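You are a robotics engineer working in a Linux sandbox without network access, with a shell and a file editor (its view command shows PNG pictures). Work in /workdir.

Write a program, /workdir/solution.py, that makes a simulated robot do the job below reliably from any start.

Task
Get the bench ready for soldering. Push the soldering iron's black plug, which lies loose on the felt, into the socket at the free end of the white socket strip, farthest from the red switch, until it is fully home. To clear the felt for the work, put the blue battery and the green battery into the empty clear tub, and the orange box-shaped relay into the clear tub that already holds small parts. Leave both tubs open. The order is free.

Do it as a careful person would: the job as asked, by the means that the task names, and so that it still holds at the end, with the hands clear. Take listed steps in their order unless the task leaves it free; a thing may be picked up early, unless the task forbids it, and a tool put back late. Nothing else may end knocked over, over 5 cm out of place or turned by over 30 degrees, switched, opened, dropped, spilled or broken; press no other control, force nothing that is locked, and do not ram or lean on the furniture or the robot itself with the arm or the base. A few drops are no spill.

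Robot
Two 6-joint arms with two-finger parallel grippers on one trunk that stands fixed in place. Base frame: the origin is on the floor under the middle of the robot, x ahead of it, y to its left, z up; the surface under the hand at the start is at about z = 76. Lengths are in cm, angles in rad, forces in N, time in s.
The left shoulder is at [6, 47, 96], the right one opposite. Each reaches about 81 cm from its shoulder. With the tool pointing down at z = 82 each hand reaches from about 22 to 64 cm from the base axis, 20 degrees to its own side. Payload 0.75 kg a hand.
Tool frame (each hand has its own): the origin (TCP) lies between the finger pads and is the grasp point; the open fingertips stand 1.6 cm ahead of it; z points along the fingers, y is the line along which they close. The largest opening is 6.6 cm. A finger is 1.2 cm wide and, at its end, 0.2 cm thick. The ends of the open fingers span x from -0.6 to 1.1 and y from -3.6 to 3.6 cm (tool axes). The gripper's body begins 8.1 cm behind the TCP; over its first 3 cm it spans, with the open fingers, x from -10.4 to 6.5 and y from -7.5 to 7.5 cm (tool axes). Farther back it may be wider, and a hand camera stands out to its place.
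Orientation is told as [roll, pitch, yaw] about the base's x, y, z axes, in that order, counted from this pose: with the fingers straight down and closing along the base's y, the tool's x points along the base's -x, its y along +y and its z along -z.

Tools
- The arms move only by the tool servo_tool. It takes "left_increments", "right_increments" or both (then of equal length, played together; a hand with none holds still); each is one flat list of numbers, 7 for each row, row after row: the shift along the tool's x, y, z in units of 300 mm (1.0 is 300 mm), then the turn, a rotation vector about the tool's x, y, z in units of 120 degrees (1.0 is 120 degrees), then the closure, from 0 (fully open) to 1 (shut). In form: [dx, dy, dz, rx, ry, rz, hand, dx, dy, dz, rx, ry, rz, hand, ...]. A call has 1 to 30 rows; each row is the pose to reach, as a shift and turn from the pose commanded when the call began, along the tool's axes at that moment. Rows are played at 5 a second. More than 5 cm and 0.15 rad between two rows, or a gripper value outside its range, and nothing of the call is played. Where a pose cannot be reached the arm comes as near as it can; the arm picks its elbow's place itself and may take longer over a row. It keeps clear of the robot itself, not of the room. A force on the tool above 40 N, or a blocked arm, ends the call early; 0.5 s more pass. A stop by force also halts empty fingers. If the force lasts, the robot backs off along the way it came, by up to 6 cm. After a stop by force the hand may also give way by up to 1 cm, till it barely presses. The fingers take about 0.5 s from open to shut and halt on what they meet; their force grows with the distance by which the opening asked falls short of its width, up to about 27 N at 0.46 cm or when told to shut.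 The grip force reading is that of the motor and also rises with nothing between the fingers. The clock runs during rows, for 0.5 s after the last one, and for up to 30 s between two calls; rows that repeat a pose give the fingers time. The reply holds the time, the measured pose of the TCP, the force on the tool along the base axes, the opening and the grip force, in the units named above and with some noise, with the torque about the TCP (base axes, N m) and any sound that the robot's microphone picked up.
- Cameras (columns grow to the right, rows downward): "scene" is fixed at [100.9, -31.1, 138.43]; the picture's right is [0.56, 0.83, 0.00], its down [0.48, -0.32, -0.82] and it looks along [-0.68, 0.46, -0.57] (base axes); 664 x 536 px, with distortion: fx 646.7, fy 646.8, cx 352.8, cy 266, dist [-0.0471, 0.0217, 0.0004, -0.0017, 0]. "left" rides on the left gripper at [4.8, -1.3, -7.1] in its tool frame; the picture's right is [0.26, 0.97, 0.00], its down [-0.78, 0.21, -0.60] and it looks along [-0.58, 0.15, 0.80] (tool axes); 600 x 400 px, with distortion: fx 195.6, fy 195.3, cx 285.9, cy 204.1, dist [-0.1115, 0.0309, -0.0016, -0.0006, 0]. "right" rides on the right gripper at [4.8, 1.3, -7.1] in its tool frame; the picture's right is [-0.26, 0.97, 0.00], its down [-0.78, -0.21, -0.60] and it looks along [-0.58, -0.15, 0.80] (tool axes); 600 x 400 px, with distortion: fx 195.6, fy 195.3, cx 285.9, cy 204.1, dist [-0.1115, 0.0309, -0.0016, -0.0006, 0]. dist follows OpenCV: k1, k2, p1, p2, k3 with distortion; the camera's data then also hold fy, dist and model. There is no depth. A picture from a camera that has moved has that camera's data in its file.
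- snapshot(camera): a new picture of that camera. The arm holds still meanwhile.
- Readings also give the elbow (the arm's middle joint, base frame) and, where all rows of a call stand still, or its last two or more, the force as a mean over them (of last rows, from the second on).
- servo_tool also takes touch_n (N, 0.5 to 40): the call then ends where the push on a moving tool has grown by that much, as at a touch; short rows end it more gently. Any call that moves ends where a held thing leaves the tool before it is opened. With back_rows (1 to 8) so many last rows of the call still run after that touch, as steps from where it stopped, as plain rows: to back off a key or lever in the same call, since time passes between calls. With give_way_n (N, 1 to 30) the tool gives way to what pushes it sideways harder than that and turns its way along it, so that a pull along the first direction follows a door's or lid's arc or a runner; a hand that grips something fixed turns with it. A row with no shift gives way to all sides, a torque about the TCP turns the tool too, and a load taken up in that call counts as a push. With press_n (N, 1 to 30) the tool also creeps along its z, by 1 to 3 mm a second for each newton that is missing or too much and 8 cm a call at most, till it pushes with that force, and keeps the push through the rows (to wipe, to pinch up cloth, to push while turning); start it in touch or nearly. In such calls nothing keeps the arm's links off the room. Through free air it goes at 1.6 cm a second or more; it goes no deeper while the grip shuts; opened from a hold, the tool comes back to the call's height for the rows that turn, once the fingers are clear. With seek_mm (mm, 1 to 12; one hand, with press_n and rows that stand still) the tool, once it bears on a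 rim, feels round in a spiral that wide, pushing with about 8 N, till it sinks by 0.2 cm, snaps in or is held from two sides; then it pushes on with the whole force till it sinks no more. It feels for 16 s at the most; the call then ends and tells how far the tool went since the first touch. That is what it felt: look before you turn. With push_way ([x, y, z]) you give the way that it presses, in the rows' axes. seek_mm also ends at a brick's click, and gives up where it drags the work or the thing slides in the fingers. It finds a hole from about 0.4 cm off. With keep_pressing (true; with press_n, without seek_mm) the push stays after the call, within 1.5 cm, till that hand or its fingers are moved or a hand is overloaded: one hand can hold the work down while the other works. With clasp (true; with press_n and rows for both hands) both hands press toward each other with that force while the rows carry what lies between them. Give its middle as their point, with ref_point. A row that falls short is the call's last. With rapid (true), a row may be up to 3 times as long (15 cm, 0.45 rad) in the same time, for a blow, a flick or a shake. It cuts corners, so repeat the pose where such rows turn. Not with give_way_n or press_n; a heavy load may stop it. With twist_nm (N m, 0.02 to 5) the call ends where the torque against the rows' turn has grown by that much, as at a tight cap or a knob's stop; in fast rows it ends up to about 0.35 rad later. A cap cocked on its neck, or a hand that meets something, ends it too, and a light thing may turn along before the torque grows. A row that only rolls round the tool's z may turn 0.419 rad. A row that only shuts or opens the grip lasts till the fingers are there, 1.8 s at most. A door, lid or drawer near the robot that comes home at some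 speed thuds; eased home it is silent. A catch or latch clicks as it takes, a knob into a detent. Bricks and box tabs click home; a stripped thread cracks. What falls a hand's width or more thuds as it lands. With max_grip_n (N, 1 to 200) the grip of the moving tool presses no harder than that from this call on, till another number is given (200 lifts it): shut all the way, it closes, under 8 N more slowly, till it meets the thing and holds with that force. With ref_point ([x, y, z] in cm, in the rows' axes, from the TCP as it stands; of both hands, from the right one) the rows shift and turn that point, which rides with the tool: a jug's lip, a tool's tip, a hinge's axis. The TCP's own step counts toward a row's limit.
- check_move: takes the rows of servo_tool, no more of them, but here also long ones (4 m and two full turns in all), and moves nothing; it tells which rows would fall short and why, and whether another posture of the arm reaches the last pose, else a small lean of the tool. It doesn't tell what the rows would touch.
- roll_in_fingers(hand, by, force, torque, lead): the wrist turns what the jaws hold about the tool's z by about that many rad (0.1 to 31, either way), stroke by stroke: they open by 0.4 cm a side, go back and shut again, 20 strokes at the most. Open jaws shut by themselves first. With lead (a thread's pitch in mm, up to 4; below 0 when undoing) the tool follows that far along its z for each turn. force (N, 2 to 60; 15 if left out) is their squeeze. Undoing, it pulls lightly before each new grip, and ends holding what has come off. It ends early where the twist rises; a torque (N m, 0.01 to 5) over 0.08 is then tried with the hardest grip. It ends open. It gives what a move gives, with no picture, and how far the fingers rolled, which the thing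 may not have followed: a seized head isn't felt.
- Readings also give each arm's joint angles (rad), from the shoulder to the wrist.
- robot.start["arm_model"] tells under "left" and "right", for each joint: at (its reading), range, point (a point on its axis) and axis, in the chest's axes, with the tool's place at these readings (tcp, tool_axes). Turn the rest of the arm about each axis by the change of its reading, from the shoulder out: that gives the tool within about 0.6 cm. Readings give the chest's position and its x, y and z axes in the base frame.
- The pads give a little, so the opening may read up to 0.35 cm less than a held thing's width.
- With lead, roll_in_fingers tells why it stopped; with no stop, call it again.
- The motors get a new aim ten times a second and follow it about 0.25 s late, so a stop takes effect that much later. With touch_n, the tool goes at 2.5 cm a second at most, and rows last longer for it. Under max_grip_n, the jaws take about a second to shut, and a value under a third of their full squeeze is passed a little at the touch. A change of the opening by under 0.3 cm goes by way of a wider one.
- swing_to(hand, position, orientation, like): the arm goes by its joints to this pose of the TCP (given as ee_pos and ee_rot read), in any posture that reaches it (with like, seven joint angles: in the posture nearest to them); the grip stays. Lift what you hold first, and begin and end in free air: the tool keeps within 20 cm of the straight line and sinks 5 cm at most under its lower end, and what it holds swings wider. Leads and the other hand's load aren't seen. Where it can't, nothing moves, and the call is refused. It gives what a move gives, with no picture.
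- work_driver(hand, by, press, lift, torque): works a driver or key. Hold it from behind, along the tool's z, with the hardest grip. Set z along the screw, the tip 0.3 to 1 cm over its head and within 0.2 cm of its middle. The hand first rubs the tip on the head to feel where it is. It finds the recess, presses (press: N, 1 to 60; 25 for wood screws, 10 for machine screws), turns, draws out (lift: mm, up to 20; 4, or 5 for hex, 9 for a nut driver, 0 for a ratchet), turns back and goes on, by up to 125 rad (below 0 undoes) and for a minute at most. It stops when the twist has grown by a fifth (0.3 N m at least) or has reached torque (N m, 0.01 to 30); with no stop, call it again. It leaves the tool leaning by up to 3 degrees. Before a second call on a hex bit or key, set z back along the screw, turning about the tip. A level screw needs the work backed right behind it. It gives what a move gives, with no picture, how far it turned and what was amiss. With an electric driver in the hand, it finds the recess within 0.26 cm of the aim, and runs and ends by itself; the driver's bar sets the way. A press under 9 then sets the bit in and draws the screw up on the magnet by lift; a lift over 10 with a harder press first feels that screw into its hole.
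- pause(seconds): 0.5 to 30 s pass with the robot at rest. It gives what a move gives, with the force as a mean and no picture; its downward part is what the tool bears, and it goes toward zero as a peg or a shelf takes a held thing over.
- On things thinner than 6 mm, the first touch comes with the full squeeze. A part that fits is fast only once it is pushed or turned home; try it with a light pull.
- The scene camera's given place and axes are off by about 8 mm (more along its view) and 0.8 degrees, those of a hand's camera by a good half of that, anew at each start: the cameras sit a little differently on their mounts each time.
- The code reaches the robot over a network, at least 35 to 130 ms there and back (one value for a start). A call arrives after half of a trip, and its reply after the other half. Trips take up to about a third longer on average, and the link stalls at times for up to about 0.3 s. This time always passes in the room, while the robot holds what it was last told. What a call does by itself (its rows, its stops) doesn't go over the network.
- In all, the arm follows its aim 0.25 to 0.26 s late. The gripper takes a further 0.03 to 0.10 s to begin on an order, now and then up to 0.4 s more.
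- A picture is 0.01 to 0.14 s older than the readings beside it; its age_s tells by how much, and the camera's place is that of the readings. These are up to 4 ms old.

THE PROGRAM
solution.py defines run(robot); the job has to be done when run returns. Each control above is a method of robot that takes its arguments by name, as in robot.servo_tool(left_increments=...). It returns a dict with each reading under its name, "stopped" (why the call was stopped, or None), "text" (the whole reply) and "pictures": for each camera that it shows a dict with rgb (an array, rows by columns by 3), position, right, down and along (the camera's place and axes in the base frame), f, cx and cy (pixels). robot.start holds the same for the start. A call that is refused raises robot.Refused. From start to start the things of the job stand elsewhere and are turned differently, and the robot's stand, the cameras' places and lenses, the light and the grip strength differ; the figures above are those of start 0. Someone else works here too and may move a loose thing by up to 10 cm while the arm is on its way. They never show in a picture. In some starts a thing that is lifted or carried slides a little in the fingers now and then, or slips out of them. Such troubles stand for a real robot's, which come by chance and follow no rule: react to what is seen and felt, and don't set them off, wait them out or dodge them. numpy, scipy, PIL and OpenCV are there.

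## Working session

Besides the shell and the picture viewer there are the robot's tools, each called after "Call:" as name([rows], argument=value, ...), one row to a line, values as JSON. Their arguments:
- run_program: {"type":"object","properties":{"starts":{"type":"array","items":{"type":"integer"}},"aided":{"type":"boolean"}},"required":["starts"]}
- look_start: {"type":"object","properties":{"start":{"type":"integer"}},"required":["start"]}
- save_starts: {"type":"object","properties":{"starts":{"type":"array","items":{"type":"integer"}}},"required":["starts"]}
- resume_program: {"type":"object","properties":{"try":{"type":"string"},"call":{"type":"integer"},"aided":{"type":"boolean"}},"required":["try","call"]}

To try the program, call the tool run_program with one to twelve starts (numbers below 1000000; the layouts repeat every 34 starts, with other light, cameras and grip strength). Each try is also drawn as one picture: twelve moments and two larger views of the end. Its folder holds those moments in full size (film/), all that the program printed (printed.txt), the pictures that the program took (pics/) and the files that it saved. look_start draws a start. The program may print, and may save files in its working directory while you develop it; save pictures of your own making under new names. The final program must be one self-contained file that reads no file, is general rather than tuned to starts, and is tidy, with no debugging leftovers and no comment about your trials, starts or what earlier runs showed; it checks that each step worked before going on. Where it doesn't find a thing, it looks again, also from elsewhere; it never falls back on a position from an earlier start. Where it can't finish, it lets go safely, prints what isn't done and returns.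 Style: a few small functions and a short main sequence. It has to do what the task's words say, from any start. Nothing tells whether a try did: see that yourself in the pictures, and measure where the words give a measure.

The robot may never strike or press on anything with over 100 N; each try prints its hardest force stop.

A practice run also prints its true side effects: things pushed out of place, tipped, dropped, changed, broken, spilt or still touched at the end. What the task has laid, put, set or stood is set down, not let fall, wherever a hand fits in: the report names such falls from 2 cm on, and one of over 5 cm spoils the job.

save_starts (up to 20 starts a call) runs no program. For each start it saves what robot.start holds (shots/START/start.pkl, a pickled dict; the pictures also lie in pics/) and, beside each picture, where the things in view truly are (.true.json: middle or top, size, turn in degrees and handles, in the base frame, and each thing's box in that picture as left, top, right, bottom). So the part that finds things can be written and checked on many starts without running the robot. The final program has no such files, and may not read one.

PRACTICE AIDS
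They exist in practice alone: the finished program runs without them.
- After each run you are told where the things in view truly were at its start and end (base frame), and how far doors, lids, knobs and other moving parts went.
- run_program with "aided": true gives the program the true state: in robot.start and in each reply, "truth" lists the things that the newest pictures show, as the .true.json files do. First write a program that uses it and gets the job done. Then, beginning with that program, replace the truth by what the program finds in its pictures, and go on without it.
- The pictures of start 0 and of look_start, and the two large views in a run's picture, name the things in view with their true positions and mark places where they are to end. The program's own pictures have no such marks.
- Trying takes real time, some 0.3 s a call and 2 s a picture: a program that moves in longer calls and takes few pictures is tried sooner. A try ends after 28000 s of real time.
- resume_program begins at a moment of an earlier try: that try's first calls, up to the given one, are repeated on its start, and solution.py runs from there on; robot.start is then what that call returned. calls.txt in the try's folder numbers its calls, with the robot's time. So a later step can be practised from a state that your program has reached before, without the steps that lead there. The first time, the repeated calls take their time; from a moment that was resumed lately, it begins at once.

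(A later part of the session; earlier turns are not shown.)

```bash
cd /workdir && ls && cat mk.sh && wc -l src/*.py && cat tools/surv.py
```

```text
__pycache__
bak
exp
mk.sh
pics
runs
shots
solution.py
src
start0
tools
view
#!/bin/sh
cd /workdir; if [ "$1" = final ]; then cat src/[1-8]*.py > solution.py; else cat src/[1-9]*.py > solution.py; fi; python -m py_compile solution.py && wc -l solution.py
  484 src/1_base.py
  244 src/2_find.py
  278 src/3_plan.py
  373 src/4_act.py
   71 src/9_dev.py
 1450 total
"""offline: calibrate from the first survey of logged runs, find all things, compare with truth"""
exec(open('/workdir/tools/dev.py').read())
for d in sorted(x for pre in sys.argv[1:] for x in glob.glob(f'/workdir/runs/{pre}*')):
    run=os.path.basename(d); L=log(run)[:50]; t0=time.process_time()
    A=[rebuild(L,h,'survey',None) for h in('left','right')]; arms=tuple(a for a,_ in A); V=A[1][1]+A[0][1]
    calibrate(arms,V); B=Bench(); w=Worker.__new__(Worker); w.bench=B
    T=last_truth(L); miss=[]
    for name in ("socket", "plug", *TUBS, *PARTS):
        p=w.find(name,V,WHOLE_BENCH)
        if p is None: miss.append(name+' NONE'); continue
        B.places[name]=p
        key={'plug':'iron plug','empty tub':'spare tub','relay':'power relay'}.get(name,name.split()[-1] if 'battery' in name else name)
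        c=carry(p,(.8,0,2.1)) if name=='plug' else p[:3,3]
        e=min(norm(c[:2]-t['centre'][:2]) for k,t in T.items() if key in k)
        if e>2: miss.append('%s off %.1f'%(name,e))
    print(run[-3:],miss,'dErr %.2f'%max(abs(a.errors-L[0][1]['errors_'+a.side])[6:9].max() for a in arms),'%.0fs'%(time.process_time()-t0),end='; ',flush=True)
    del L,V,A
```

```bash
cd /workdir && cat src/1_base.py
```

```text
"""Gets the bench ready for soldering: batteries and relay into their tubs, the plug into its socket.

Each arm first calibrates itself on the felt's pattern. All things are then found with the hand
cameras, and looked at again just before they are touched. Lengths are in cm, poses 4 x 4 matrices.
"""
import itertools
from collections import namedtuple
from contextlib import contextmanager, suppress
from functools import lru_cache

import cv2
import numpy as np
from numpy.linalg import inv, norm
from scipy import ndimage
from scipy.optimize import minimize
from scipy.spatial.transform import Rotation

FELT = 76.0             # height of the bench
WHOLE_BENCH = ((26, -55), (72, 56))     # corners of the part of it that is within reach
TRAVEL = 86.0           # least height at which the hands travel
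OPEN = 6.6              # the grippers' largest opening
REACH = 56.5            # farthest the wrist goes from the shoulder


class Setback(Exception):
    """A step did not work; the chore may be tried again."""


# ---------------------------------------------------------------- geometry

def frame(position=(0, 0, 0), axes=np.eye(3)):
    pose = np.eye(4)
    pose[:3, :3], pose[:3, 3] = axes, position
    return pose


def turn(vector):
    return cv2.Rodrigues(np.asarray(vector, float))[0]


def turn_of(pose):
    return Rotation.from_matrix(pose[:3, :3]).as_rotvec()


def nudge(six):
    """The pose given by a shift and a rotation vector."""
    return frame(six[:3], turn(six[3:6]))


def carry(pose, points):
    return np.asarray(points, float) @ pose[:3, :3].T + pose[:3, 3]


def heading(degrees):
    return turn([0, 0, np.radians(degrees)])


def bearing(vector):
    return np.degrees(np.arctan2(vector[1], vector[0]))


def wrap(degrees):
    return (degrees + 180) % 360 - 180


def raised(pose, height):
    return frame((0, 0, height)) @ pose


def between(start, end, moved, turned=None):
    """The pose these shares of the way and of the turn from one pose to another."""
    rotation = turn_of(end @ inv(start)) * (moved if turned is None else turned)
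    return frame(start[:3, 3] + moved * (end - start)[:3, 3], turn(rotation) @ start[:3, :3])


def way(start, end, pace, angle, least=1):
    """At least so many evenly spaced poses up to the end, no farther apart than the pace and the angle."""
    count = max(least, 1 + int(max(norm((end - start)[:3, 3]) / pace, norm(turn_of(end @ inv(start))) / angle)))
    return [between(start, end, step / count) for step in range(1, count + 1)]


def pointing(azimuth, lean, sideways=0):
    """Tool axes with the fingers down, their tips leaning toward the azimuth (degrees)."""
    return heading(azimuth) @ turn([0, -np.radians(lean), 0]) @ turn([np.radians(sideways), 0, 0]) @ np.diag([-1, 1, -1])


def circle(radius, height=0.0, count=48):
    angles = np.arange(count) * 2 * np.pi / count
    return np.c_[radius * np.cos(angles), radius * np.sin(angles), np.full(count, height)]


def grid(low, high, height, step):
    x, y = np.meshgrid(np.arange(low[0], high[0], step), np.arange(low[1], high[1], step), indexing="ij")
    return np.stack([x, y, np.full_like(x, height)], -1)


# ---------------------------------------------------------------- arms

class Chain:
    """An arm's kinematics."""
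    JOINTS = [0, 1, 3, 4, 5, 6]

    def __init__(self, start, side):
        model = start["arm_model"][side]
        chest = frame(start["chest position"], np.array(start["chest axes"]).T)
        self.rest = np.array(model["at"])[self.JOINTS]
        self.limits = np.array(model["range"])[self.JOINTS]
        self.points = carry(chest, model["point"])[self.JOINTS]
        axes = (np.array(model["axis"]) @ chest[:3, :3].T)[self.JOINTS]
        self.axes = axes / norm(axes, axis=1, keepdims=True)
        self.tool = chest @ frame(model["tcp"], Rotation.from_matrix(np.array(model["tool_axes"]).T).as_matrix())
        self.shoulder = self.points[1]
        self.wrist = carry(inv(self.tool), self.points[4])

    def forward(self, angles):
        """The tool's pose and its Jacobian."""
        pose, joints = np.eye(4), []
        for point, axis, angle in zip(self.points, self.axes, angles - self.rest):
            joints.append((carry(pose, point), pose[:3, :3] @ axis))
            rotation = turn(axis * angle)
            pose = pose @ frame(point - rotation @ point, rotation)
        pose = pose @ self.tool
        points, axes = np.array(joints).transpose(1, 0, 2)
        return pose, np.r_[np.cross(axes, pose[:3, 3] - points).T, axes.T]

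    def inverse(self, goal, angles):
        for _ in range(25):
            pose, jacobian = self.forward(angles)
            miss = np.r_[goal[:3, 3] - pose[:3, 3], turn_of(goal @ inv(pose))]
            step = np.linalg.lstsq(jacobian, miss, rcond=None)[0]
            angles = angles + step * min(1, 0.4 / (abs(step).max() + 1e-12))
            if abs(step).max() < 1e-4:
                break
        return angles

    def stretch(self, pose):
        """From the shoulder to the wrist, with the tool at this pose."""
        return carry(pose, self.wrist) - self.shoulder


class Arm:
    """An arm that moves to true poses, allowing for its joints' offsets, sag and friction."""
    # How far a command has to lead each joint, turning backward and forward, and how much more for each cm of lever.
    LEADS = np.radians([[-0.16, -0.42, -0.6, -0.12, -0.19, -0.18], [0.16, 0.19, 0.12, 0.12, 0.23, 0.18]])
    SAG = np.radians([[0, 0.045, 0, 0, 0.015, 0], [0, 0.012, 0, 0, 0.025, 0]])
    GIVE = np.array([0, 1 / 200, 1 / 550, 1 / 130, 1 / 130, 0]) / 100     # rad for each N cm

    def __init__(self, robot, side):
        self.robot, self.side, self.chain = robot, side, Chain(robot.start, side)
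        self.outward = 1 if side == "left" else -1
        self.errors = np.zeros(15)          # six joint offsets, six of the camera's mount, three of the shoulder's place
        self.opening, self.held = OPEN, None    # the opening asked for; the pose in the tool of what was last grasped
        self.read(robot.start)
        picture = robot.start["pictures"][side]
        axes = Rotation.from_matrix(np.array([picture[key] for key in ("right", "down", "along")]).T).as_matrix()
        self.mount = inv(self.pose) @ frame(picture["position"], axes)
        self.lens = Lens(picture)
        self.ways, self.bias = np.ones(6, int), np.zeros((2, 6))    # each joint's last direction; leads learnt
        self.command = self.chain.forward(self.angles - np.radians([0, 0.3, 0.35, 0, 0, 0]))[0]     # at rest it hangs a little
        self.stopped = False                # after a stop, the command is known only roughly

    def read(self, reply):
        axes = Rotation.from_euler("xyz", reply[self.side + "_ee_rot"]).as_matrix() @ np.diag([-1, 1, -1])
        guess = np.array(reply[self.side + "_joint angles"])[Chain.JOINTS]
        self.angles = self.chain.inverse(frame(reply[self.side + "_ee_pos"], axes), guess)
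        self.width = reply[self.side + "_width"]

    def tool_at(self, angles, errors):
        return frame(errors[12:]) @ self.chain.forward(angles + errors[:6])[0]

    def camera_at(self, angles, errors):
        return self.tool_at(angles, errors) @ self.mount @ nudge(errors[6:12])

    @property
    def pose(self):
        return self.tool_at(self.angles, self.errors)

    @property
    def holding(self):
        return self.opening == 0 and self.width > 0.45

    def angles_for(self, pose, near):
        return self.chain.inverse(frame(-self.errors[12:]) @ pose, near + self.errors[:6]) - self.errors[:6]

    def lead(self, angles):
        return self.ways.choose(self.LEADS + self.SAG * self.chain.forward(angles)[1][2] + self.bias)

    def within_reach(self, pose, reach=REACH):
        """The pose, drawn toward the shoulder as far as needed."""
        stretch = self.chain.stretch(pose)
        return frame(stretch * min(0, reach / norm(stretch) - 1)) @ pose

    def order(self, tool, **arguments):
        try:
            reply = getattr(self.robot, tool)(**arguments)
        except self.robot.Refused as refusal:
            raise Setback(f"the {self.side} arm's move was refused: {refusal}") from refusal
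        self.read(reply)
        if reply["stopped"] or "out of reach" in reply["text"]:
            self.command, self.stopped = self.chain.forward(self.angles)[0], True
            raise Setback(f"the {self.side} arm stopped short: {reply['stopped'] or 'out of reach'}")

    def send(self, commands):
        """Plays commanded poses as rows of the tool."""
        path = [self.command]
        for pose in commands:
            path += way(path[-1], pose, 4, 0.12)
        for first in range(1, len(path), 28):
            batch = path[first:first + 28]
            steps = [inv(self.command) @ pose for pose in batch + batch[-1:]]
            rows = [[*step[:3, 3] / 30, *turn_of(step) / np.radians(120), 1 - self.opening / OPEN] for step in steps]
            self.order("servo_tool", **{self.side + "_increments": np.ravel(rows).tolist()})
            self.command = batch[-1]

    def move(self, goal, pace=2.0, push=None):
        """Moves straight to the goal. In free air, what it misses by is allowed for from then on.

        Where the hand may touch something, push is the force with which it is to bear down in the end."""
        waypoints, angles, commands = way(self.pose, goal, pace, 0.1, 1 + (push or 0) // 3), self.angles, []
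        bend = -(push or 0) * self.GIVE * self.chain.forward(angles)[1][2] / len(waypoints)
        for number, waypoint in enumerate(waypoints, 1):
            previous, angles = angles, self.angles_for(self.within_reach(waypoint, REACH + 1.5), angles)
            self.ways = np.where(abs(angles - previous) > 0.0005 / len(waypoints), angles > previous, self.ways)
            commands.append(self.chain.forward(angles + self.lead(angles) + number * bend)[0])
        self.send(commands)
        if push is None and not self.stopped:
            gains = np.where([1 - self.ways, self.ways], 0.5, 0.2)
            self.bias = np.clip(self.bias + gains * np.clip(angles - self.angles, -0.015, 0.015), -0.04, 0.04)

    def settle(self, goal, tolerance=0.15, tries=5):
        for _ in range(tries):
            self.move(goal)
            if norm(self.pose[:3, 3] - goal[:3, 3]) < tolerance:
                break

    def rise(self, height):
        if self.pose[2, 3] < height - 0.8:
            self.move(self.within_reach(raised(self.pose, height - self.pose[2, 3])), pace=1.2)

    def travel(self, goal, height=TRAVEL):
        """Rises to the height, goes over to the goal without winding up the wrist, and down to it."""
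        self.rise(height)
        over = self.within_reach(raised(goal, max(0, height - goal[2, 3])))
        if abs(self.roll(over) - self.roll(self.pose)) > 150:
            middle = (over[:3, 3] + self.pose[:3, 3]) / 2
            self.move(self.within_reach(frame(middle, self.facing(middle))), pace=2.5)
        self.move(over, pace=2.5)
        if goal[2, 3] < height:
            self.move(self.within_reach(goal), pace=1.5)

    def roll(self, pose):
        """How far the hand is turned from facing away from the shoulder, in degrees."""
        return wrap(bearing(pose[:3, 1]) - 90 - bearing(self.chain.stretch(pose)))

    def facing(self, point, swing=0):
        """Tool axes with which the arm comfortably gets to a point."""
        out = point[:2] - self.chain.shoulder[:2]
        return pointing(bearing(out) + swing, np.clip((norm(out) - 52) * 1.6, 0, 30))

    def grip(self, opening):
        self.opening = opening
        self.send([self.command] * 4)

    def look(self):
        return View(self, self.robot.snapshot(camera=self.side)["pictures"][self.side]["rgb"])

    def look_at(self, point, axes, distance):
        """Takes a picture with the point in the part that the fingers leave free."""
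        distance = max(distance, (TRAVEL - point[2] + 3 * axes[2, 0]) / -axes[2, 2])
        self.travel(frame(point - distance * axes[:, 2] - 3 * axes[:, 0], axes))
        return self.look()

    def look_over(self, pose, distance, swings, spread=0.0):
        """Takes pictures with the hand swung by these angles, and moved aside by spread (cm) for each degree."""
        ways = [(swing, self.facing(pose[:3, 3], swing)) for swing in swings]
        return [self.look_at(pose[:3, 3] - swing * spread * axes[:, 1], axes, distance) for swing, axes in ways]

    def recover(self):
        """Swings to a known pose after a stop, or when the wrist has straightened or flipped over."""
        if self.stopped or abs(self.angles[3]) > 1.4 or self.angles[4] < 0.2:
            self.rise(TRAVEL + 10)
            place = [35, 22 * self.outward, 105]
            self.order("swing_to", hand=self.side, position=place, orientation=[0, 0, 0],
                       like=self.robot.start[self.side + "_joint angles"])
            self.command, self.stopped = frame(place, pointing(0, 0)), False

    def park(self):
        self.travel(frame((28, 37 * self.outward, 104), pointing(0, 0)))


# ---------------------------------------------------------------- pictures

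class Lens:
    def __init__(self, picture):
        self.focal, self.centre = np.array([picture["f"], picture["fy"]]), np.array([picture["cx"], picture["cy"]])
        self.distortion = np.array(picture["dist"], float)
        matrix = np.r_[np.c_[np.diag(self.focal), self.centre], [[0, 0, 1]]]
        pixels = grid((0, 0), picture["rgb"].shape, 0, 1.0)[..., 1::-1]
        slopes = cv2.undistortPointsIter(pixels.reshape(-1, 1, 2), matrix, self.distortion, None, None, (3, 30, 1e-4))
        self.slopes = slopes.reshape(pixels.shape).astype(np.float32)

    def pixels(self, points):
        """Pixels of points given in the camera's frame; far outside for points out of its sight."""
        ahead = points[..., 2] > 0.4 * norm(points, axis=-1)
        x, y = (points[..., k] / np.where(ahead, points[..., 2], 1e9) for k in (0, 1))
        k1, k2, p1, p2, k3 = self.distortion
        square = x * x + y * y
        gain = 1 + square * (k1 + square * (k2 + square * k3))
        bent = np.stack([x * gain + 2 * p1 * x * y + p2 * (square + 2 * x * x),
                         y * gain + 2 * p2 * x * y + p1 * (square + 2 * y * y)], -1)
        return np.where(ahead[..., None], bent * self.focal + self.centre, -99)

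    def covered_by(self, points):
        """The pixels covered by the convex hull of points given in the camera's frame."""
        corners = cv2.convexHull((points[:, :2] / np.maximum(points[:, 2:], 0.2)).astype(np.float32))[:, 0]
        covered = np.ones(self.slopes.shape[:2], bool)
        for corner, edge in zip(corners, np.roll(corners, -1, 0) - corners):
            covered &= (self.slopes[..., 0] - corner[0]) * edge[1] <= (self.slopes[..., 1] - corner[1]) * edge[0]
        return covered


FINGER_PARTS = (    # corners of two convex parts of a finger; tool axes, y from the pad's face
    [(0.86, 0, 1.6), (-0.6, 0, 1.6), (0.86, 0.2, 1.6), (-0.6, 0.2, 1.6),
     (0.4, 0, -5.5), (-1.2, 0, -5.5), (2.03, 2.18, -3.5), (-1.1, 2.18, -3.5)],
    [(2.3, 0.3, -4.1), (-1.2, 0.3, -4.1), (2.3, 3.3, -3.8), (-2.3, 3.3, -3.8),
     (3.3, 0.3, -6.9), (-1.2, 0.3, -7.5), (3.3, 3.3, -6.9), (-2.3, 3.3, -7.5)])


def colour_layers(rgb):
    """What each pixel may show, as pictures by name."""
    smooth = cv2.GaussianBlur(rgb.astype(np.float32), (0, 0), 0.8)
    red, green, blue = smooth.transpose(2, 0, 1)
    hue, saturation, value = cv2.cvtColor(smooth, cv2.COLOR_RGB2HSV).transpose(2, 0, 1)
    reddish = (abs(wrap(hue)) < 16) & (saturation > 0.33) & (value > 35)
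    level = np.median(value[reddish]) if reddish.any() else 140
    return {"felt": reddish & (value > 0.3 * level),
            "blue": (abs(hue - 212) < 25) & (saturation > 0.3) & (value > 0.15 * level),
            "green": (abs(hue - 115) < 45) & (saturation > 0.25) & (value > 0.15 * level),
            "orange": (abs(hue - 38) < 19) & (saturation > 0.15) & (value > 0.55 * level),
            "dark": (value < 0.6 * level) & (red - green < 0.16 * level),
            "black": (value < 0.6 * level) & (red - green < 0.16 * level) & (np.maximum(green, blue) - red < 0.12 * level),
            "white": (saturation < 0.25) & (value > 0.7 * level),
            "clear": green < 0.82 * red,
            "veil": np.float16((blue + 5) / (red + 5)),
            "light": np.float16(np.log((red + 10) / level)),
            "red": np.float16(rgb[..., 0] / level)}


class View:
    """A hand camera's picture, with the joint angles at which it was taken."""

    def __init__(self, arm, rgb):
        self.arm, self.angles, self.width, self.layers = arm, arm.angles, arm.width, colour_layers(rgb)
        self.place(arm.errors)

    def place(self, errors):
        """Works out where the tool and the camera were, and what the fingers hide."""
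        self.tool, self.pose = self.arm.tool_at(self.angles, errors), self.arm.camera_at(self.angles, errors)
        fingers = [np.add(part, (0, self.width / 2, 0)) * (1, side, 1) for part in FINGER_PARTS for side in (1, -1)]
        hidden = np.any([self.arm.lens.covered_by(carry(inv(self.pose) @ self.tool, part)) for part in fingers], 0)
        self.hidden = ndimage.binary_dilation(hidden, iterations=3)
        View.layer.cache_clear()

    @lru_cache(maxsize=12)
    def layer(self, name):
        return np.where(self.hidden, np.float32(np.nan), self.layers[name].astype(np.float32))

    def pixels(self, points):
        return self.arm.lens.pixels(carry(inv(self.pose), points))

    def at_pixels(self, layer, pixels):
        return ndimage.map_coordinates(self.layer(layer), [pixels[..., 1], pixels[..., 0]], order=1, cval=np.nan)

    def at(self, layer, points):
        """The layer's values at these points of the room; nan where they are not seen."""
        return self.at_pixels(layer, self.pixels(points))


def seen_mean(values, axis=None, least=1):
    count = np.isfinite(values).sum(axis)
    return np.where(count >= least, np.nansum(values, axis) / np.maximum(count, 1), np.nan)


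def votes(views, layer, points):
    """The layer's mean at these points; views count the more, the steeper they look down on them."""
    total = weights = 0
    for view in views:
        values, rays = view.at(layer, points), view.pose[:3, 3] - points
        weight = np.isfinite(values) * (rays[..., 2] / norm(rays, axis=-1)) ** 4
        total, weights = total + weight * np.nan_to_num(values), weights + weight
    return np.where(weights > 0.06, total / np.maximum(weights, 0.06), np.nan)


# ---------------------------------------------------------------- calibration

SURVEY = (  # the point looked at (y toward the arm's own side), distance, azimuth, lean
    ((34, 22), 24, 0, -5), ((48, 24), 26, 0, 5), ((60, 28), 24, 0, 25), ((60, 10), 22, -30, 30),
    ((48, 0), 24, -35, 18), ((36, 4), 22, -30, 8), ((45, 5), 15, -75, 30), ((43, 8), 13, -110, 10),
    ((42, 10), 14, -50, 0), ((45, 8), 13, -20, 30), ((43, 12), 14, 55, 20))
USUAL_ERRORS = np.array([0.02, 0.015, 0.015, 0.04, 0.03, 0.03] + [0.3, 0.3, 0.55] + [0.008] * 3 + [0.2] * 3)


def survey(arm):
    """Pictures of the arm's half of the bench, from many postures."""
    middle = 0 if arm.side == "left" else -8
    return [arm.look_at(np.array([x, middle + y * arm.outward, FELT]), pointing(azimuth * arm.outward, lean), distance)
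            for (x, y), distance, azimuth, lean in SURVEY]


def felt_pattern(view, points, half, margin):
    """The felt's stains and specks at a grid of points, and where a patch of them is mostly plain felt."""
    plain = (view.at("felt", points) > 0.99).astype(np.uint8)
    plain = cv2.erode(plain, np.ones((5, 5))).astype(np.float32)
    light = np.nan_to_num(view.at("light", points)) * plain
    fine, coarse = (cv2.GaussianBlur(light, (0, 0), blur) / (cv2.GaussianBlur(plain, (0, 0), blur) + 1e-6) for blur in (1, 5))
    usable = cv2.blur(plain, (2 * half, 2 * half)) * plain > 0.7
    return np.pad(np.clip(fine - coarse, -0.08, 0.08) * plain, margin), np.pad(usable, margin)


def peak_of(scores):
    """Where a map of correlations has a distinct peak, from its middle; else None."""
    row, column = np.unravel_index(scores.argmax(), scores.shape)
    if scores[row, column] < 0.6 or min(row, column) == 0 or max(row, column) == len(scores) - 1:
        return None
    (a, b, c), (d, e, f), (g, h, i) = scores[row - 1:row + 2, column - 1:column + 2]
    bend = np.array([[b + h - 2 * e, (a + i - c - g) / 4], [(a + i - c - g) / 4, d + f - 2 * e]])
    if np.linalg.eigvalsh(bend)[1] > -0.02:
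        return None
    return np.array([row, column]) - len(scores) // 2 - np.linalg.solve(bend, [(h - b) / 2, (f - d) / 2])


def match_felt(views, step, search, half=14):
    """Spots of the felt seen in two views: the views' numbers, and the ray of each."""
    points, margin = grid(*WHOLE_BENCH, FELT, step), half + search
    patterns, usable = zip(*(felt_pattern(view, points, half, margin) for view in views))
    pairs, rays = [], []
    for i, j in itertools.combinations(range(len(views)), 2):
        spots = cv2.goodFeaturesToTrack(patterns[i], 40, 0.02, 11, mask=np.uint8(usable[i] & usable[j]), blockSize=9)
        for column, row in [] if spots is None else spots[:, 0].astype(int):
            patch, around = (patterns[k][row - size:row + size + 1, column - size:column + size + 1]
                             for k, size in ((i, half), (j, margin)))
            shift = peak_of(cv2.matchTemplate(around, patch, cv2.TM_CCOEFF_NORMED))
            if shift is not None:
                spot = points[row - margin, column - margin]
                pairs.append((i, j))
                rays.append((carry(inv(views[i].pose), spot), carry(inv(views[j].pose), spot + [*shift * step, 0])))
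    return np.array(pairs), np.array(rays)


def robust_fit(misses, values, usual, rounds=10):
    """Brings the misses (in units of their noise) near zero, with values of about the usual size."""
    for number in range(rounds):
        miss = misses(values)
        slopes = np.array([misses(values + change) - miss for change in np.diag(usual) * 1e-3]).T * 1e3
        weights = 1 / (1 + (miss / max(1, 4 - number / 2)) ** 2)
        values = values - usual * np.linalg.solve(slopes.T * weights @ slopes + np.eye(len(usual)),
                                                  slopes.T * weights @ miss + values / usual)
    return values, misses(values)


def calibrate(arms, views):
    """Finds the arms' errors, as those with which all views agree about the felt."""
    errors = np.zeros(len(arms) * len(USUAL_ERRORS))

    def share(errors, arm):
        return np.split(errors, len(arms))[arms.index(arm)]

    def misses(errors):
        poses = np.array([view.arm.camera_at(view.angles, share(errors, view.arm)) for view in views])[pairs]
        along = np.einsum("nkij,nkj->nki", poses[..., :3, :3], rays)
        spots = poses[..., :2, 3] + along[..., :2] * (FELT - poses[..., 2:3, 3]) / along[..., 2:]
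        return (spots[:, 0] - spots[:, 1]).ravel() / noise

    for step, search, noise in ((0.3, 22, 0.8), (0.2, 10, 0.25), (0.12, 4, 0.08)):
        pairs, rays = match_felt(views, step, search)
        if len(pairs) < 120:
            raise Setback("too little of the felt's pattern is seen")
        errors, miss = robust_fit(misses, errors, np.tile(USUAL_ERRORS, len(arms)))
        for view in views:
            view.place(share(errors, view.arm))
    if np.median(abs(miss)) > 1:
        raise Setback("the pictures of the felt do not agree")
    for arm in arms:
        arm.errors = share(errors, arm)
```

```bash
cd /workdir && cat src/2_find.py
```

```text
# ---------------------------------------------------------------- finding things

Part = namedtuple("Part", "name colour size round tub")
PARTS = {"relay": Part("relay", "orange", (2.9, 2.55, 2.0), False, "parts tub"),
         "blue battery": Part("blue battery", "blue", (5.0, 1.4, 1.4), True, "empty tub"),
         "green battery": Part("green battery", "green", (5.0, 1.4, 1.4), True, "empty tub")}
TUBS = {"parts tub": 5.2, "empty tub": 4.9}     # the outer radius of the rim
TUB_RIM, TUB_FOOT, TUB_HEIGHT = 4.9, 3.5, 5.45
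PLATE, PITCH, RING = 4.0, 8.8, 2.475    # the sockets' height, their spacing, the ring round each
PIN, PLUG_TOP, SLEEVE = 1.7, 4.2, 3.1   # heights above the pins' tips


def around(pose, radius):
    return pose[:2, 3] - radius, pose[:2, 3] + radius


def disc(radius):
    return cv2.getStructuringElement(cv2.MORPH_ELLIPSE, (2 * round(radius) + 1,) * 2)


def patches(mask, points):
    """For each patch of a mask on a grid: its pose (x along its length), length, width and area."""
    labels, count = ndimage.label(mask)
    step = points[1, 0, 0] - points[0, 0, 0]
    for label in range(1, count + 1):
        cells = points[labels == label]
        middle, sides, angle = cv2.minAreaRect(cells[:, :2].astype(np.float32))
        pose = frame((*middle, cells[0, 2]), heading(angle + 90 * (sides[0] < sides[1])))
        yield pose, max(sides) + step, min(sides) + step, len(cells) * step ** 2


def find_part(part, views, region):
    """The pose of the patch that has the part's colour and size and lies apart from other things."""
    length, width, height = part.size
    points = grid(*region, FELT + height / 2, 0.12)
    mask = np.uint8(votes(views, part.colour, points) > 0.55)
    mask = cv2.morphologyEx(cv2.morphologyEx(mask, cv2.MORPH_CLOSE, disc(1)), cv2.MORPH_OPEN, disc(3))
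    best, least = None, 0.85
    for pose, long, wide, area in patches(mask, points):
        dark = seen_mean(votes(views, "dark", carry(pose, circle(1.0) * (length / 2 + 1, width / 2 + 1, 0))))
        misfit = 0.6 * (abs(long - 1.05 * length) + abs(wide - 1.05 * width)) + 1 - area / (long * wide) + dark
        if misfit < least:
            best, least = pose, misfit
    return best


def find_tub(name, views, region, places):
    """The pose of the named tub, whose wall lies like a pale veil over the felt.

    The parts tub has black parts in it; the other has none, or is told by standing apart from it."""
    radius, step = TUBS[name], 0.2
    others = [places[other][:2, 3] for other in TUBS if other != name and other in places]
    points = grid(region[0] - np.float64(6), region[1] + np.float64(6), FELT + TUB_HEIGHT, step)
    veil, clear = votes(views, "veil", points), votes(views, "clear", points)
    total = count = 0
    for way in circle(1 / step, count=36)[:, :2]:
        wall, rim, outside, backed = (ndimage.shift(layer, -np.round(way * (radius + out)), order=0, cval=np.nan)
                                      for layer, out in ((clear, -1.0), (veil, -0.3), (veil, 0.4), (clear, 0.4)))
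        rise = np.clip((rim - outside) / 0.15, -1, 1) * wall * backed
        total, count = total + np.nan_to_num(rise), count + np.where(np.isfinite(rise), backed, 0)
    score = ndimage.gaussian_filter(total / np.maximum(count, 24), 1)
    inner = ((points[..., :2] > region[0]) & (points[..., :2] < region[1])).all(-1)
    peaks = (score == ndimage.maximum_filter(score, int(8 / step))) & (score > 0.45) & inner
    for x, y, _ in points[peaks][np.argsort(-score[peaks])]:
        floor = np.concatenate([circle(radius, FELT + 1.3) for radius in (1.2, 2.2, 3.0)]) + (x, y, 0)
        filled = seen_mean(votes(views, "black", floor)) > 0.15
        if all(norm(other - (x, y)) > 7 for other in others) and (filled if name == "parts tub" else others or not filled):
            return frame((x, y, FELT))
    return None


def lies_in(part, tub, views):
    """Does a patch of the part's colour and of much of its size show within the tub?"""
    areas = [0]
    for height in np.arange(0.7, 4.5, 0.7):
        points = grid(*around(tub, TUB_RIM), FELT + height, 0.15)
        mask = (votes(views, part.colour, points) > 0.6) & (from_tub(tub, points) < -0.3)
        areas += [area for _, _, _, area in patches(cv2.morphologyEx(np.uint8(mask), cv2.MORPH_OPEN, disc(2)), points)]
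    return max(areas) > 0.55 * part.size[0] * part.size[1]


def find_strip(views):
    """The rough pose of the socket farthest from the switch; its y points along the strip."""
    points = grid(*WHOLE_BENCH, FELT + PLATE, 0.25)
    white = np.uint8(votes(views, "white", points) > 0.6)
    solid = ndimage.binary_fill_holes(cv2.morphologyEx(white, cv2.MORPH_CLOSE, disc(5)))
    solid = cv2.morphologyEx(np.uint8(solid), cv2.MORPH_OPEN, disc(10))
    red = points[(votes(views, "felt", points) > 0.5) & (cv2.erode(solid, disc(4)) > 0)]
    for pose, length, width, area in patches(solid, points):
        switch = carry(inv(pose), red)
        switch = switch[(abs(switch[:, 0]) < length / 2) & (abs(switch[:, 1]) < width / 2), 0]
        if length > 3.4 * PITCH and 7.5 < width < 13 and len(switch) > 10:
            socket = pose @ frame(axes=heading(-90 if np.median(switch) > 0 else 90)) @ frame((0, 5.3 - length / 2, 0))
            return frame((1.5, 0, 0)) @ socket      # the patch includes the strip's near wall
    return None


def find_socket(views, guess):
    """The socket's exact pose, from the thin rings round it and its neighbour; None if they don't show."""
    lines = [np.clip(cv2.morphologyEx(np.nan_to_num(view.layer("light")), cv2.MORPH_BLACKHAT, disc(3)), 0, 0.25)
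             * (np.nan_to_num(view.layer("white")) > 0) for view in views]
    lines = [cv2.GaussianBlur(line, (0, 0), 0.8) for line in lines]
    rings = np.r_[circle(RING, count=90), circle(RING, count=90) + (0, PITCH, 0)]

    def pose_of(values):
        return guess @ frame(values[:3], heading(values[3]))

    def faintness(values):
        pixels = [view.pixels(carry(pose_of(values), rings)) for view in views]
        return -np.mean([ndimage.map_coordinates(line, spots.T[::-1], order=1) for line, spots in zip(lines, pixels)])

    shifts = np.arange(-1.6, 1.7, 0.2)
    start = min(itertools.product(shifts, shifts, (-0.2, 0.2), (-3, -1, 1, 3)), key=faintness)
    simplex = start + np.r_[np.zeros((1, 4)), np.diag([0.1, 0.1, 0.1, 1])]
    fit = minimize(faintness, start, method="Nelder-Mead", options={"initial_simplex": simplex, "xatol": 0.003})
    beside = np.mean([faintness(fit.x + (x, y, 0, 0)) for x, y, _ in circle(0.5, count=8)])
    return pose_of(fit.x) if fit.fun < 1.8 * beside else None


# The plug's frame: the origin between the pins' tips, z up its axis, x along the cord's sleeve.
PLUG_PROFILE = ((1.73, 1.61), (1.74, 2.0), (1.68, 2.5), (1.58, 3.13), (1.46, 3.64), (1.1, 4.15))
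PLUG_MIDDLE = frame((0, 0, 2.8))
PLUG_BODY = np.concatenate([circle(radius, height) for radius, height in PLUG_PROFILE])
PLUG_FACE = circle(*PLUG_PROFILE[-1], 36)
PLUG_SLEEVE = np.concatenate([circle(0.47, along, 16)[:, ::-1] for along in (1.4, 3.3)]) + (0, 0, SLEEVE)
SLEEVE_AXIS = np.linspace((2, 0, SLEEVE), (3.8, 0, SLEEVE), 12)


def plug_outline(view, pose):
    """Points on the plug's edges in this view (plug frame), and the way from dark to bright at each."""
    shapes = [view.pixels(carry(pose, part)).astype(np.float32) for part in (PLUG_BODY, PLUG_SLEEVE)]
    face, sight = view.pixels(carry(pose, PLUG_FACE)), carry(inv(pose), view.pose[:3, 3]) - PLUG_FACE
    sight /= norm(sight, axis=1, keepdims=True)
    face_shines = 0 < sight[:, 2].mean() < 0.55
    against_body = ((sight * (PLUG_FACE * (1, 1, 0) + (0, 0, 1))).sum(1) > 0.4) & (sight[:, 2] > 0)
    points, ways = list(PLUG_FACE[against_body]), list((np.roll(face, -1, 0) - np.roll(face, 1, 0))[against_body])
    for part, pixels, other in zip((PLUG_BODY, PLUG_SLEEVE), shapes, shapes[::-1]):
        order, other = cv2.convexHull(pixels, returnPoints=False)[:, 0], cv2.convexHull(other)
        lengths = np.r_[0, np.cumsum(norm(pixels[np.roll(order, -1)] - pixels[order], axis=1))]
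        for distance in np.arange(0, lengths[-1], 2.0):
            edge = np.searchsorted(lengths, distance, "right") - 1
            a, b = order[edge], order[(edge + 1) % len(order)]
            share, along = (distance - lengths[edge]) / (lengths[edge + 1] - lengths[edge]), pixels[b] - pixels[a]
            point = part[a] + share * (part[b] - part[a])
            no_edge = point[0] > PLUG_SLEEVE[:, 0].max() - 0.05 or face_shines and point[2] > PLUG_FACE[0, 2] - 0.05
            if not no_edge and cv2.pointPolygonTest(other, (pixels[a] + share * along).tolist(), True) < -2:
                points.append(point)
                ways.append(along)
    normals = np.reshape(ways, (-1, 2))[:, ::-1] * (1, -1)
    return np.reshape(points, (-1, 3)), normals / (norm(normals, axis=1, keepdims=True) + 1e-9)


def plug_edges(view, pose, search):
    """The outline's points, their directions, and the pixels nearby where dark gives way to bright."""
    points, normals = plug_outline(view, pose)
    pixels, offsets = view.pixels(carry(pose, points)), np.arange(-search - 2, search + 2.1, 0.25)
    red = view.at_pixels("red", pixels[:, None] + offsets[:, None] * normals[:, None])
    seen = np.isfinite(red).all(1)
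    points, normals, pixels, red = points[seen], normals[seen], pixels[seen], red[seen]
    rise = np.where(red[:, :-16] < 0.6, ndimage.gaussian_filter1d(red, 3, order=1)[:, 8:-8] * 4, 0)
    steepest = rise.argmax(1)[:, None] if len(rise) else np.zeros((0, 1), int)
    weights = np.maximum(rise - 0.6 * rise.max(1, keepdims=True), 0) * (abs(np.arange(rise.shape[1]) - steepest) < 7)
    edges = pixels + normals * (weights @ offsets[8:-8] / (weights.sum(1) + 1e-9))[:, None]
    return points, normals, np.where(rise.max(1, keepdims=True) > 0.03, edges, np.nan)


def fit_plug(views, guess, slack=(1.0, 0.3, 0.3), searches=(6, 4, 2.5, 2)):
    """Fits the plug's outline to the pictures, within a slack (shift, tilt, twist) of the guess.

    Returns its pose and the share of the outline that lies on an edge."""
    values, usual = np.zeros(6), np.repeat(slack, (3, 2, 1))

    def pose_of(values):
        return guess @ PLUG_MIDDLE @ nudge(values) @ inv(PLUG_MIDDLE)

    def misses(values):
        return np.concatenate([np.nan_to_num(((view.pixels(carry(pose_of(values), points)) - edges) * normals).sum(1), nan=9)
                               for view, (points, normals, edges) in zip(views, found)]) / 0.7

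    for search in searches:
        found = [plug_edges(view, pose_of(values), search) for view in views]
        values, miss = robust_fit(misses, values, usual, rounds=7)
    return pose_of(values), (abs(miss) < 1.2).sum() / max(len(miss), 25)


def dark_spots(views, region):
    """The middles of dark lumps of the plug's size, the likeliest first."""
    step, core, near, wide = 0.2, disc(7), disc(14), disc(19)
    points = np.array([grid(*region, FELT + height, step) for height in np.arange(1.8, 7.5, 0.8)])
    ring = wide - np.pad(near, 5)
    kernel = np.pad(core, 12) / core.sum() - 1.5 * ring / ring.sum()
    score = np.array([cv2.filter2D(np.nan_to_num(votes(views, "dark", level)), -1, kernel) for level in points])
    peaks = (score == ndimage.maximum_filter(score, (15, 21, 21), mode="constant")) & (score > 0.3)
    peaks[:, [0, -1]] = peaks[:, :, [0, -1]] = False
    return points[peaks][np.argsort(-score[peaks])]


def sleeve_shows(views, poses):
    """For each pose of the plug: how far its sleeve, where the body does not hide it, lies on dark pixels (-1 to 1)."""
    points = np.array([carry(pose, np.r_[PLUG_MIDDLE[None, :3, 3], SLEEVE_AXIS]) for pose in poses])
    total = 0
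    for view in views:
        rays = points - view.pose[:3, 3]
        free = norm(np.cross(rays[:, :1], rays[:, 1:]), axis=-1) > 1.8 * norm(rays[:, 1:], axis=-1)
        total += np.mean(np.nan_to_num(2 * view.at("dark", points[:, 1:]) - 1) * free, 1)
    return total / len(views)


def best_twist(views, pose, middle):
    """The pose, turned about the z of the given frame until the sleeve shows best."""
    poses = [middle @ frame(axes=heading(yaw)) @ inv(middle) @ pose for yaw in range(0, 360, 8)]
    return poses[np.argmax(ndimage.gaussian_filter1d(sleeve_shows(views, poses), 1, mode="wrap"))]


def plug_guesses(views, spot, pitches, rolls):
    for pitch in pitches:
        pose = best_twist(views, frame(spot, turn([0, np.radians(pitch), 0])) @ inv(PLUG_MIDDLE), frame(spot))
        yield from (pose @ PLUG_MIDDLE @ nudge([0, 0, 0, np.radians(roll), 0, 0]) @ inv(PLUG_MIDDLE) for roll in rolls)


def best_plug(views, guesses):
    """The plug's pose fitted from the best of the guesses, and how much it looks like the plug."""
    poses, shares = zip(*(fit_plug(views, guess) for guess in guesses))
    dark = seen_mean(votes(views, "dark", np.array([carry(pose, PLUG_BODY[::7] * (0.85, 0.85, 1)) for pose in poses])), 1)
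    scores = shares * np.nan_to_num(dark) + 0.3 * sleeve_shows(views, poses) - 0.15 * (1 - np.array(poses)[:, 2, 2])
    return poses[np.argmax(scores)], max(scores)


def find_plug(views, region, bench):
    """The loose plug's pose, standing or fallen over; None if nothing has its outline."""
    other_plug = carry(bench.places["socket"], (0, 2 * PITCH, 1))
    spots = [spot for spot in dark_spots(views, region) if norm(spot - other_plug) > 3.5 and not bench.tub_round(frame(spot))][:4]
    best, most = None, 0.5
    for (pitches, rolls), spot in itertools.product((((0,), (0,)), ((-70, -35, 0, 35), range(-135, 181, 45))), spots):
        nearest = sorted(views, key=lambda view: norm(view.pose[:3, 3] - spot) + 99 * np.isnan(view.at("dark", [spot])[0]))[:4]
        pose, score = best_plug(nearest, plug_guesses(nearest, spot, pitches, rolls))
        pose, score = best_plug(nearest, [pose, best_twist(nearest, pose, pose)])
        if score > most:
            best, most = pose, score
        if most > 0.8:
            break
    return best
```

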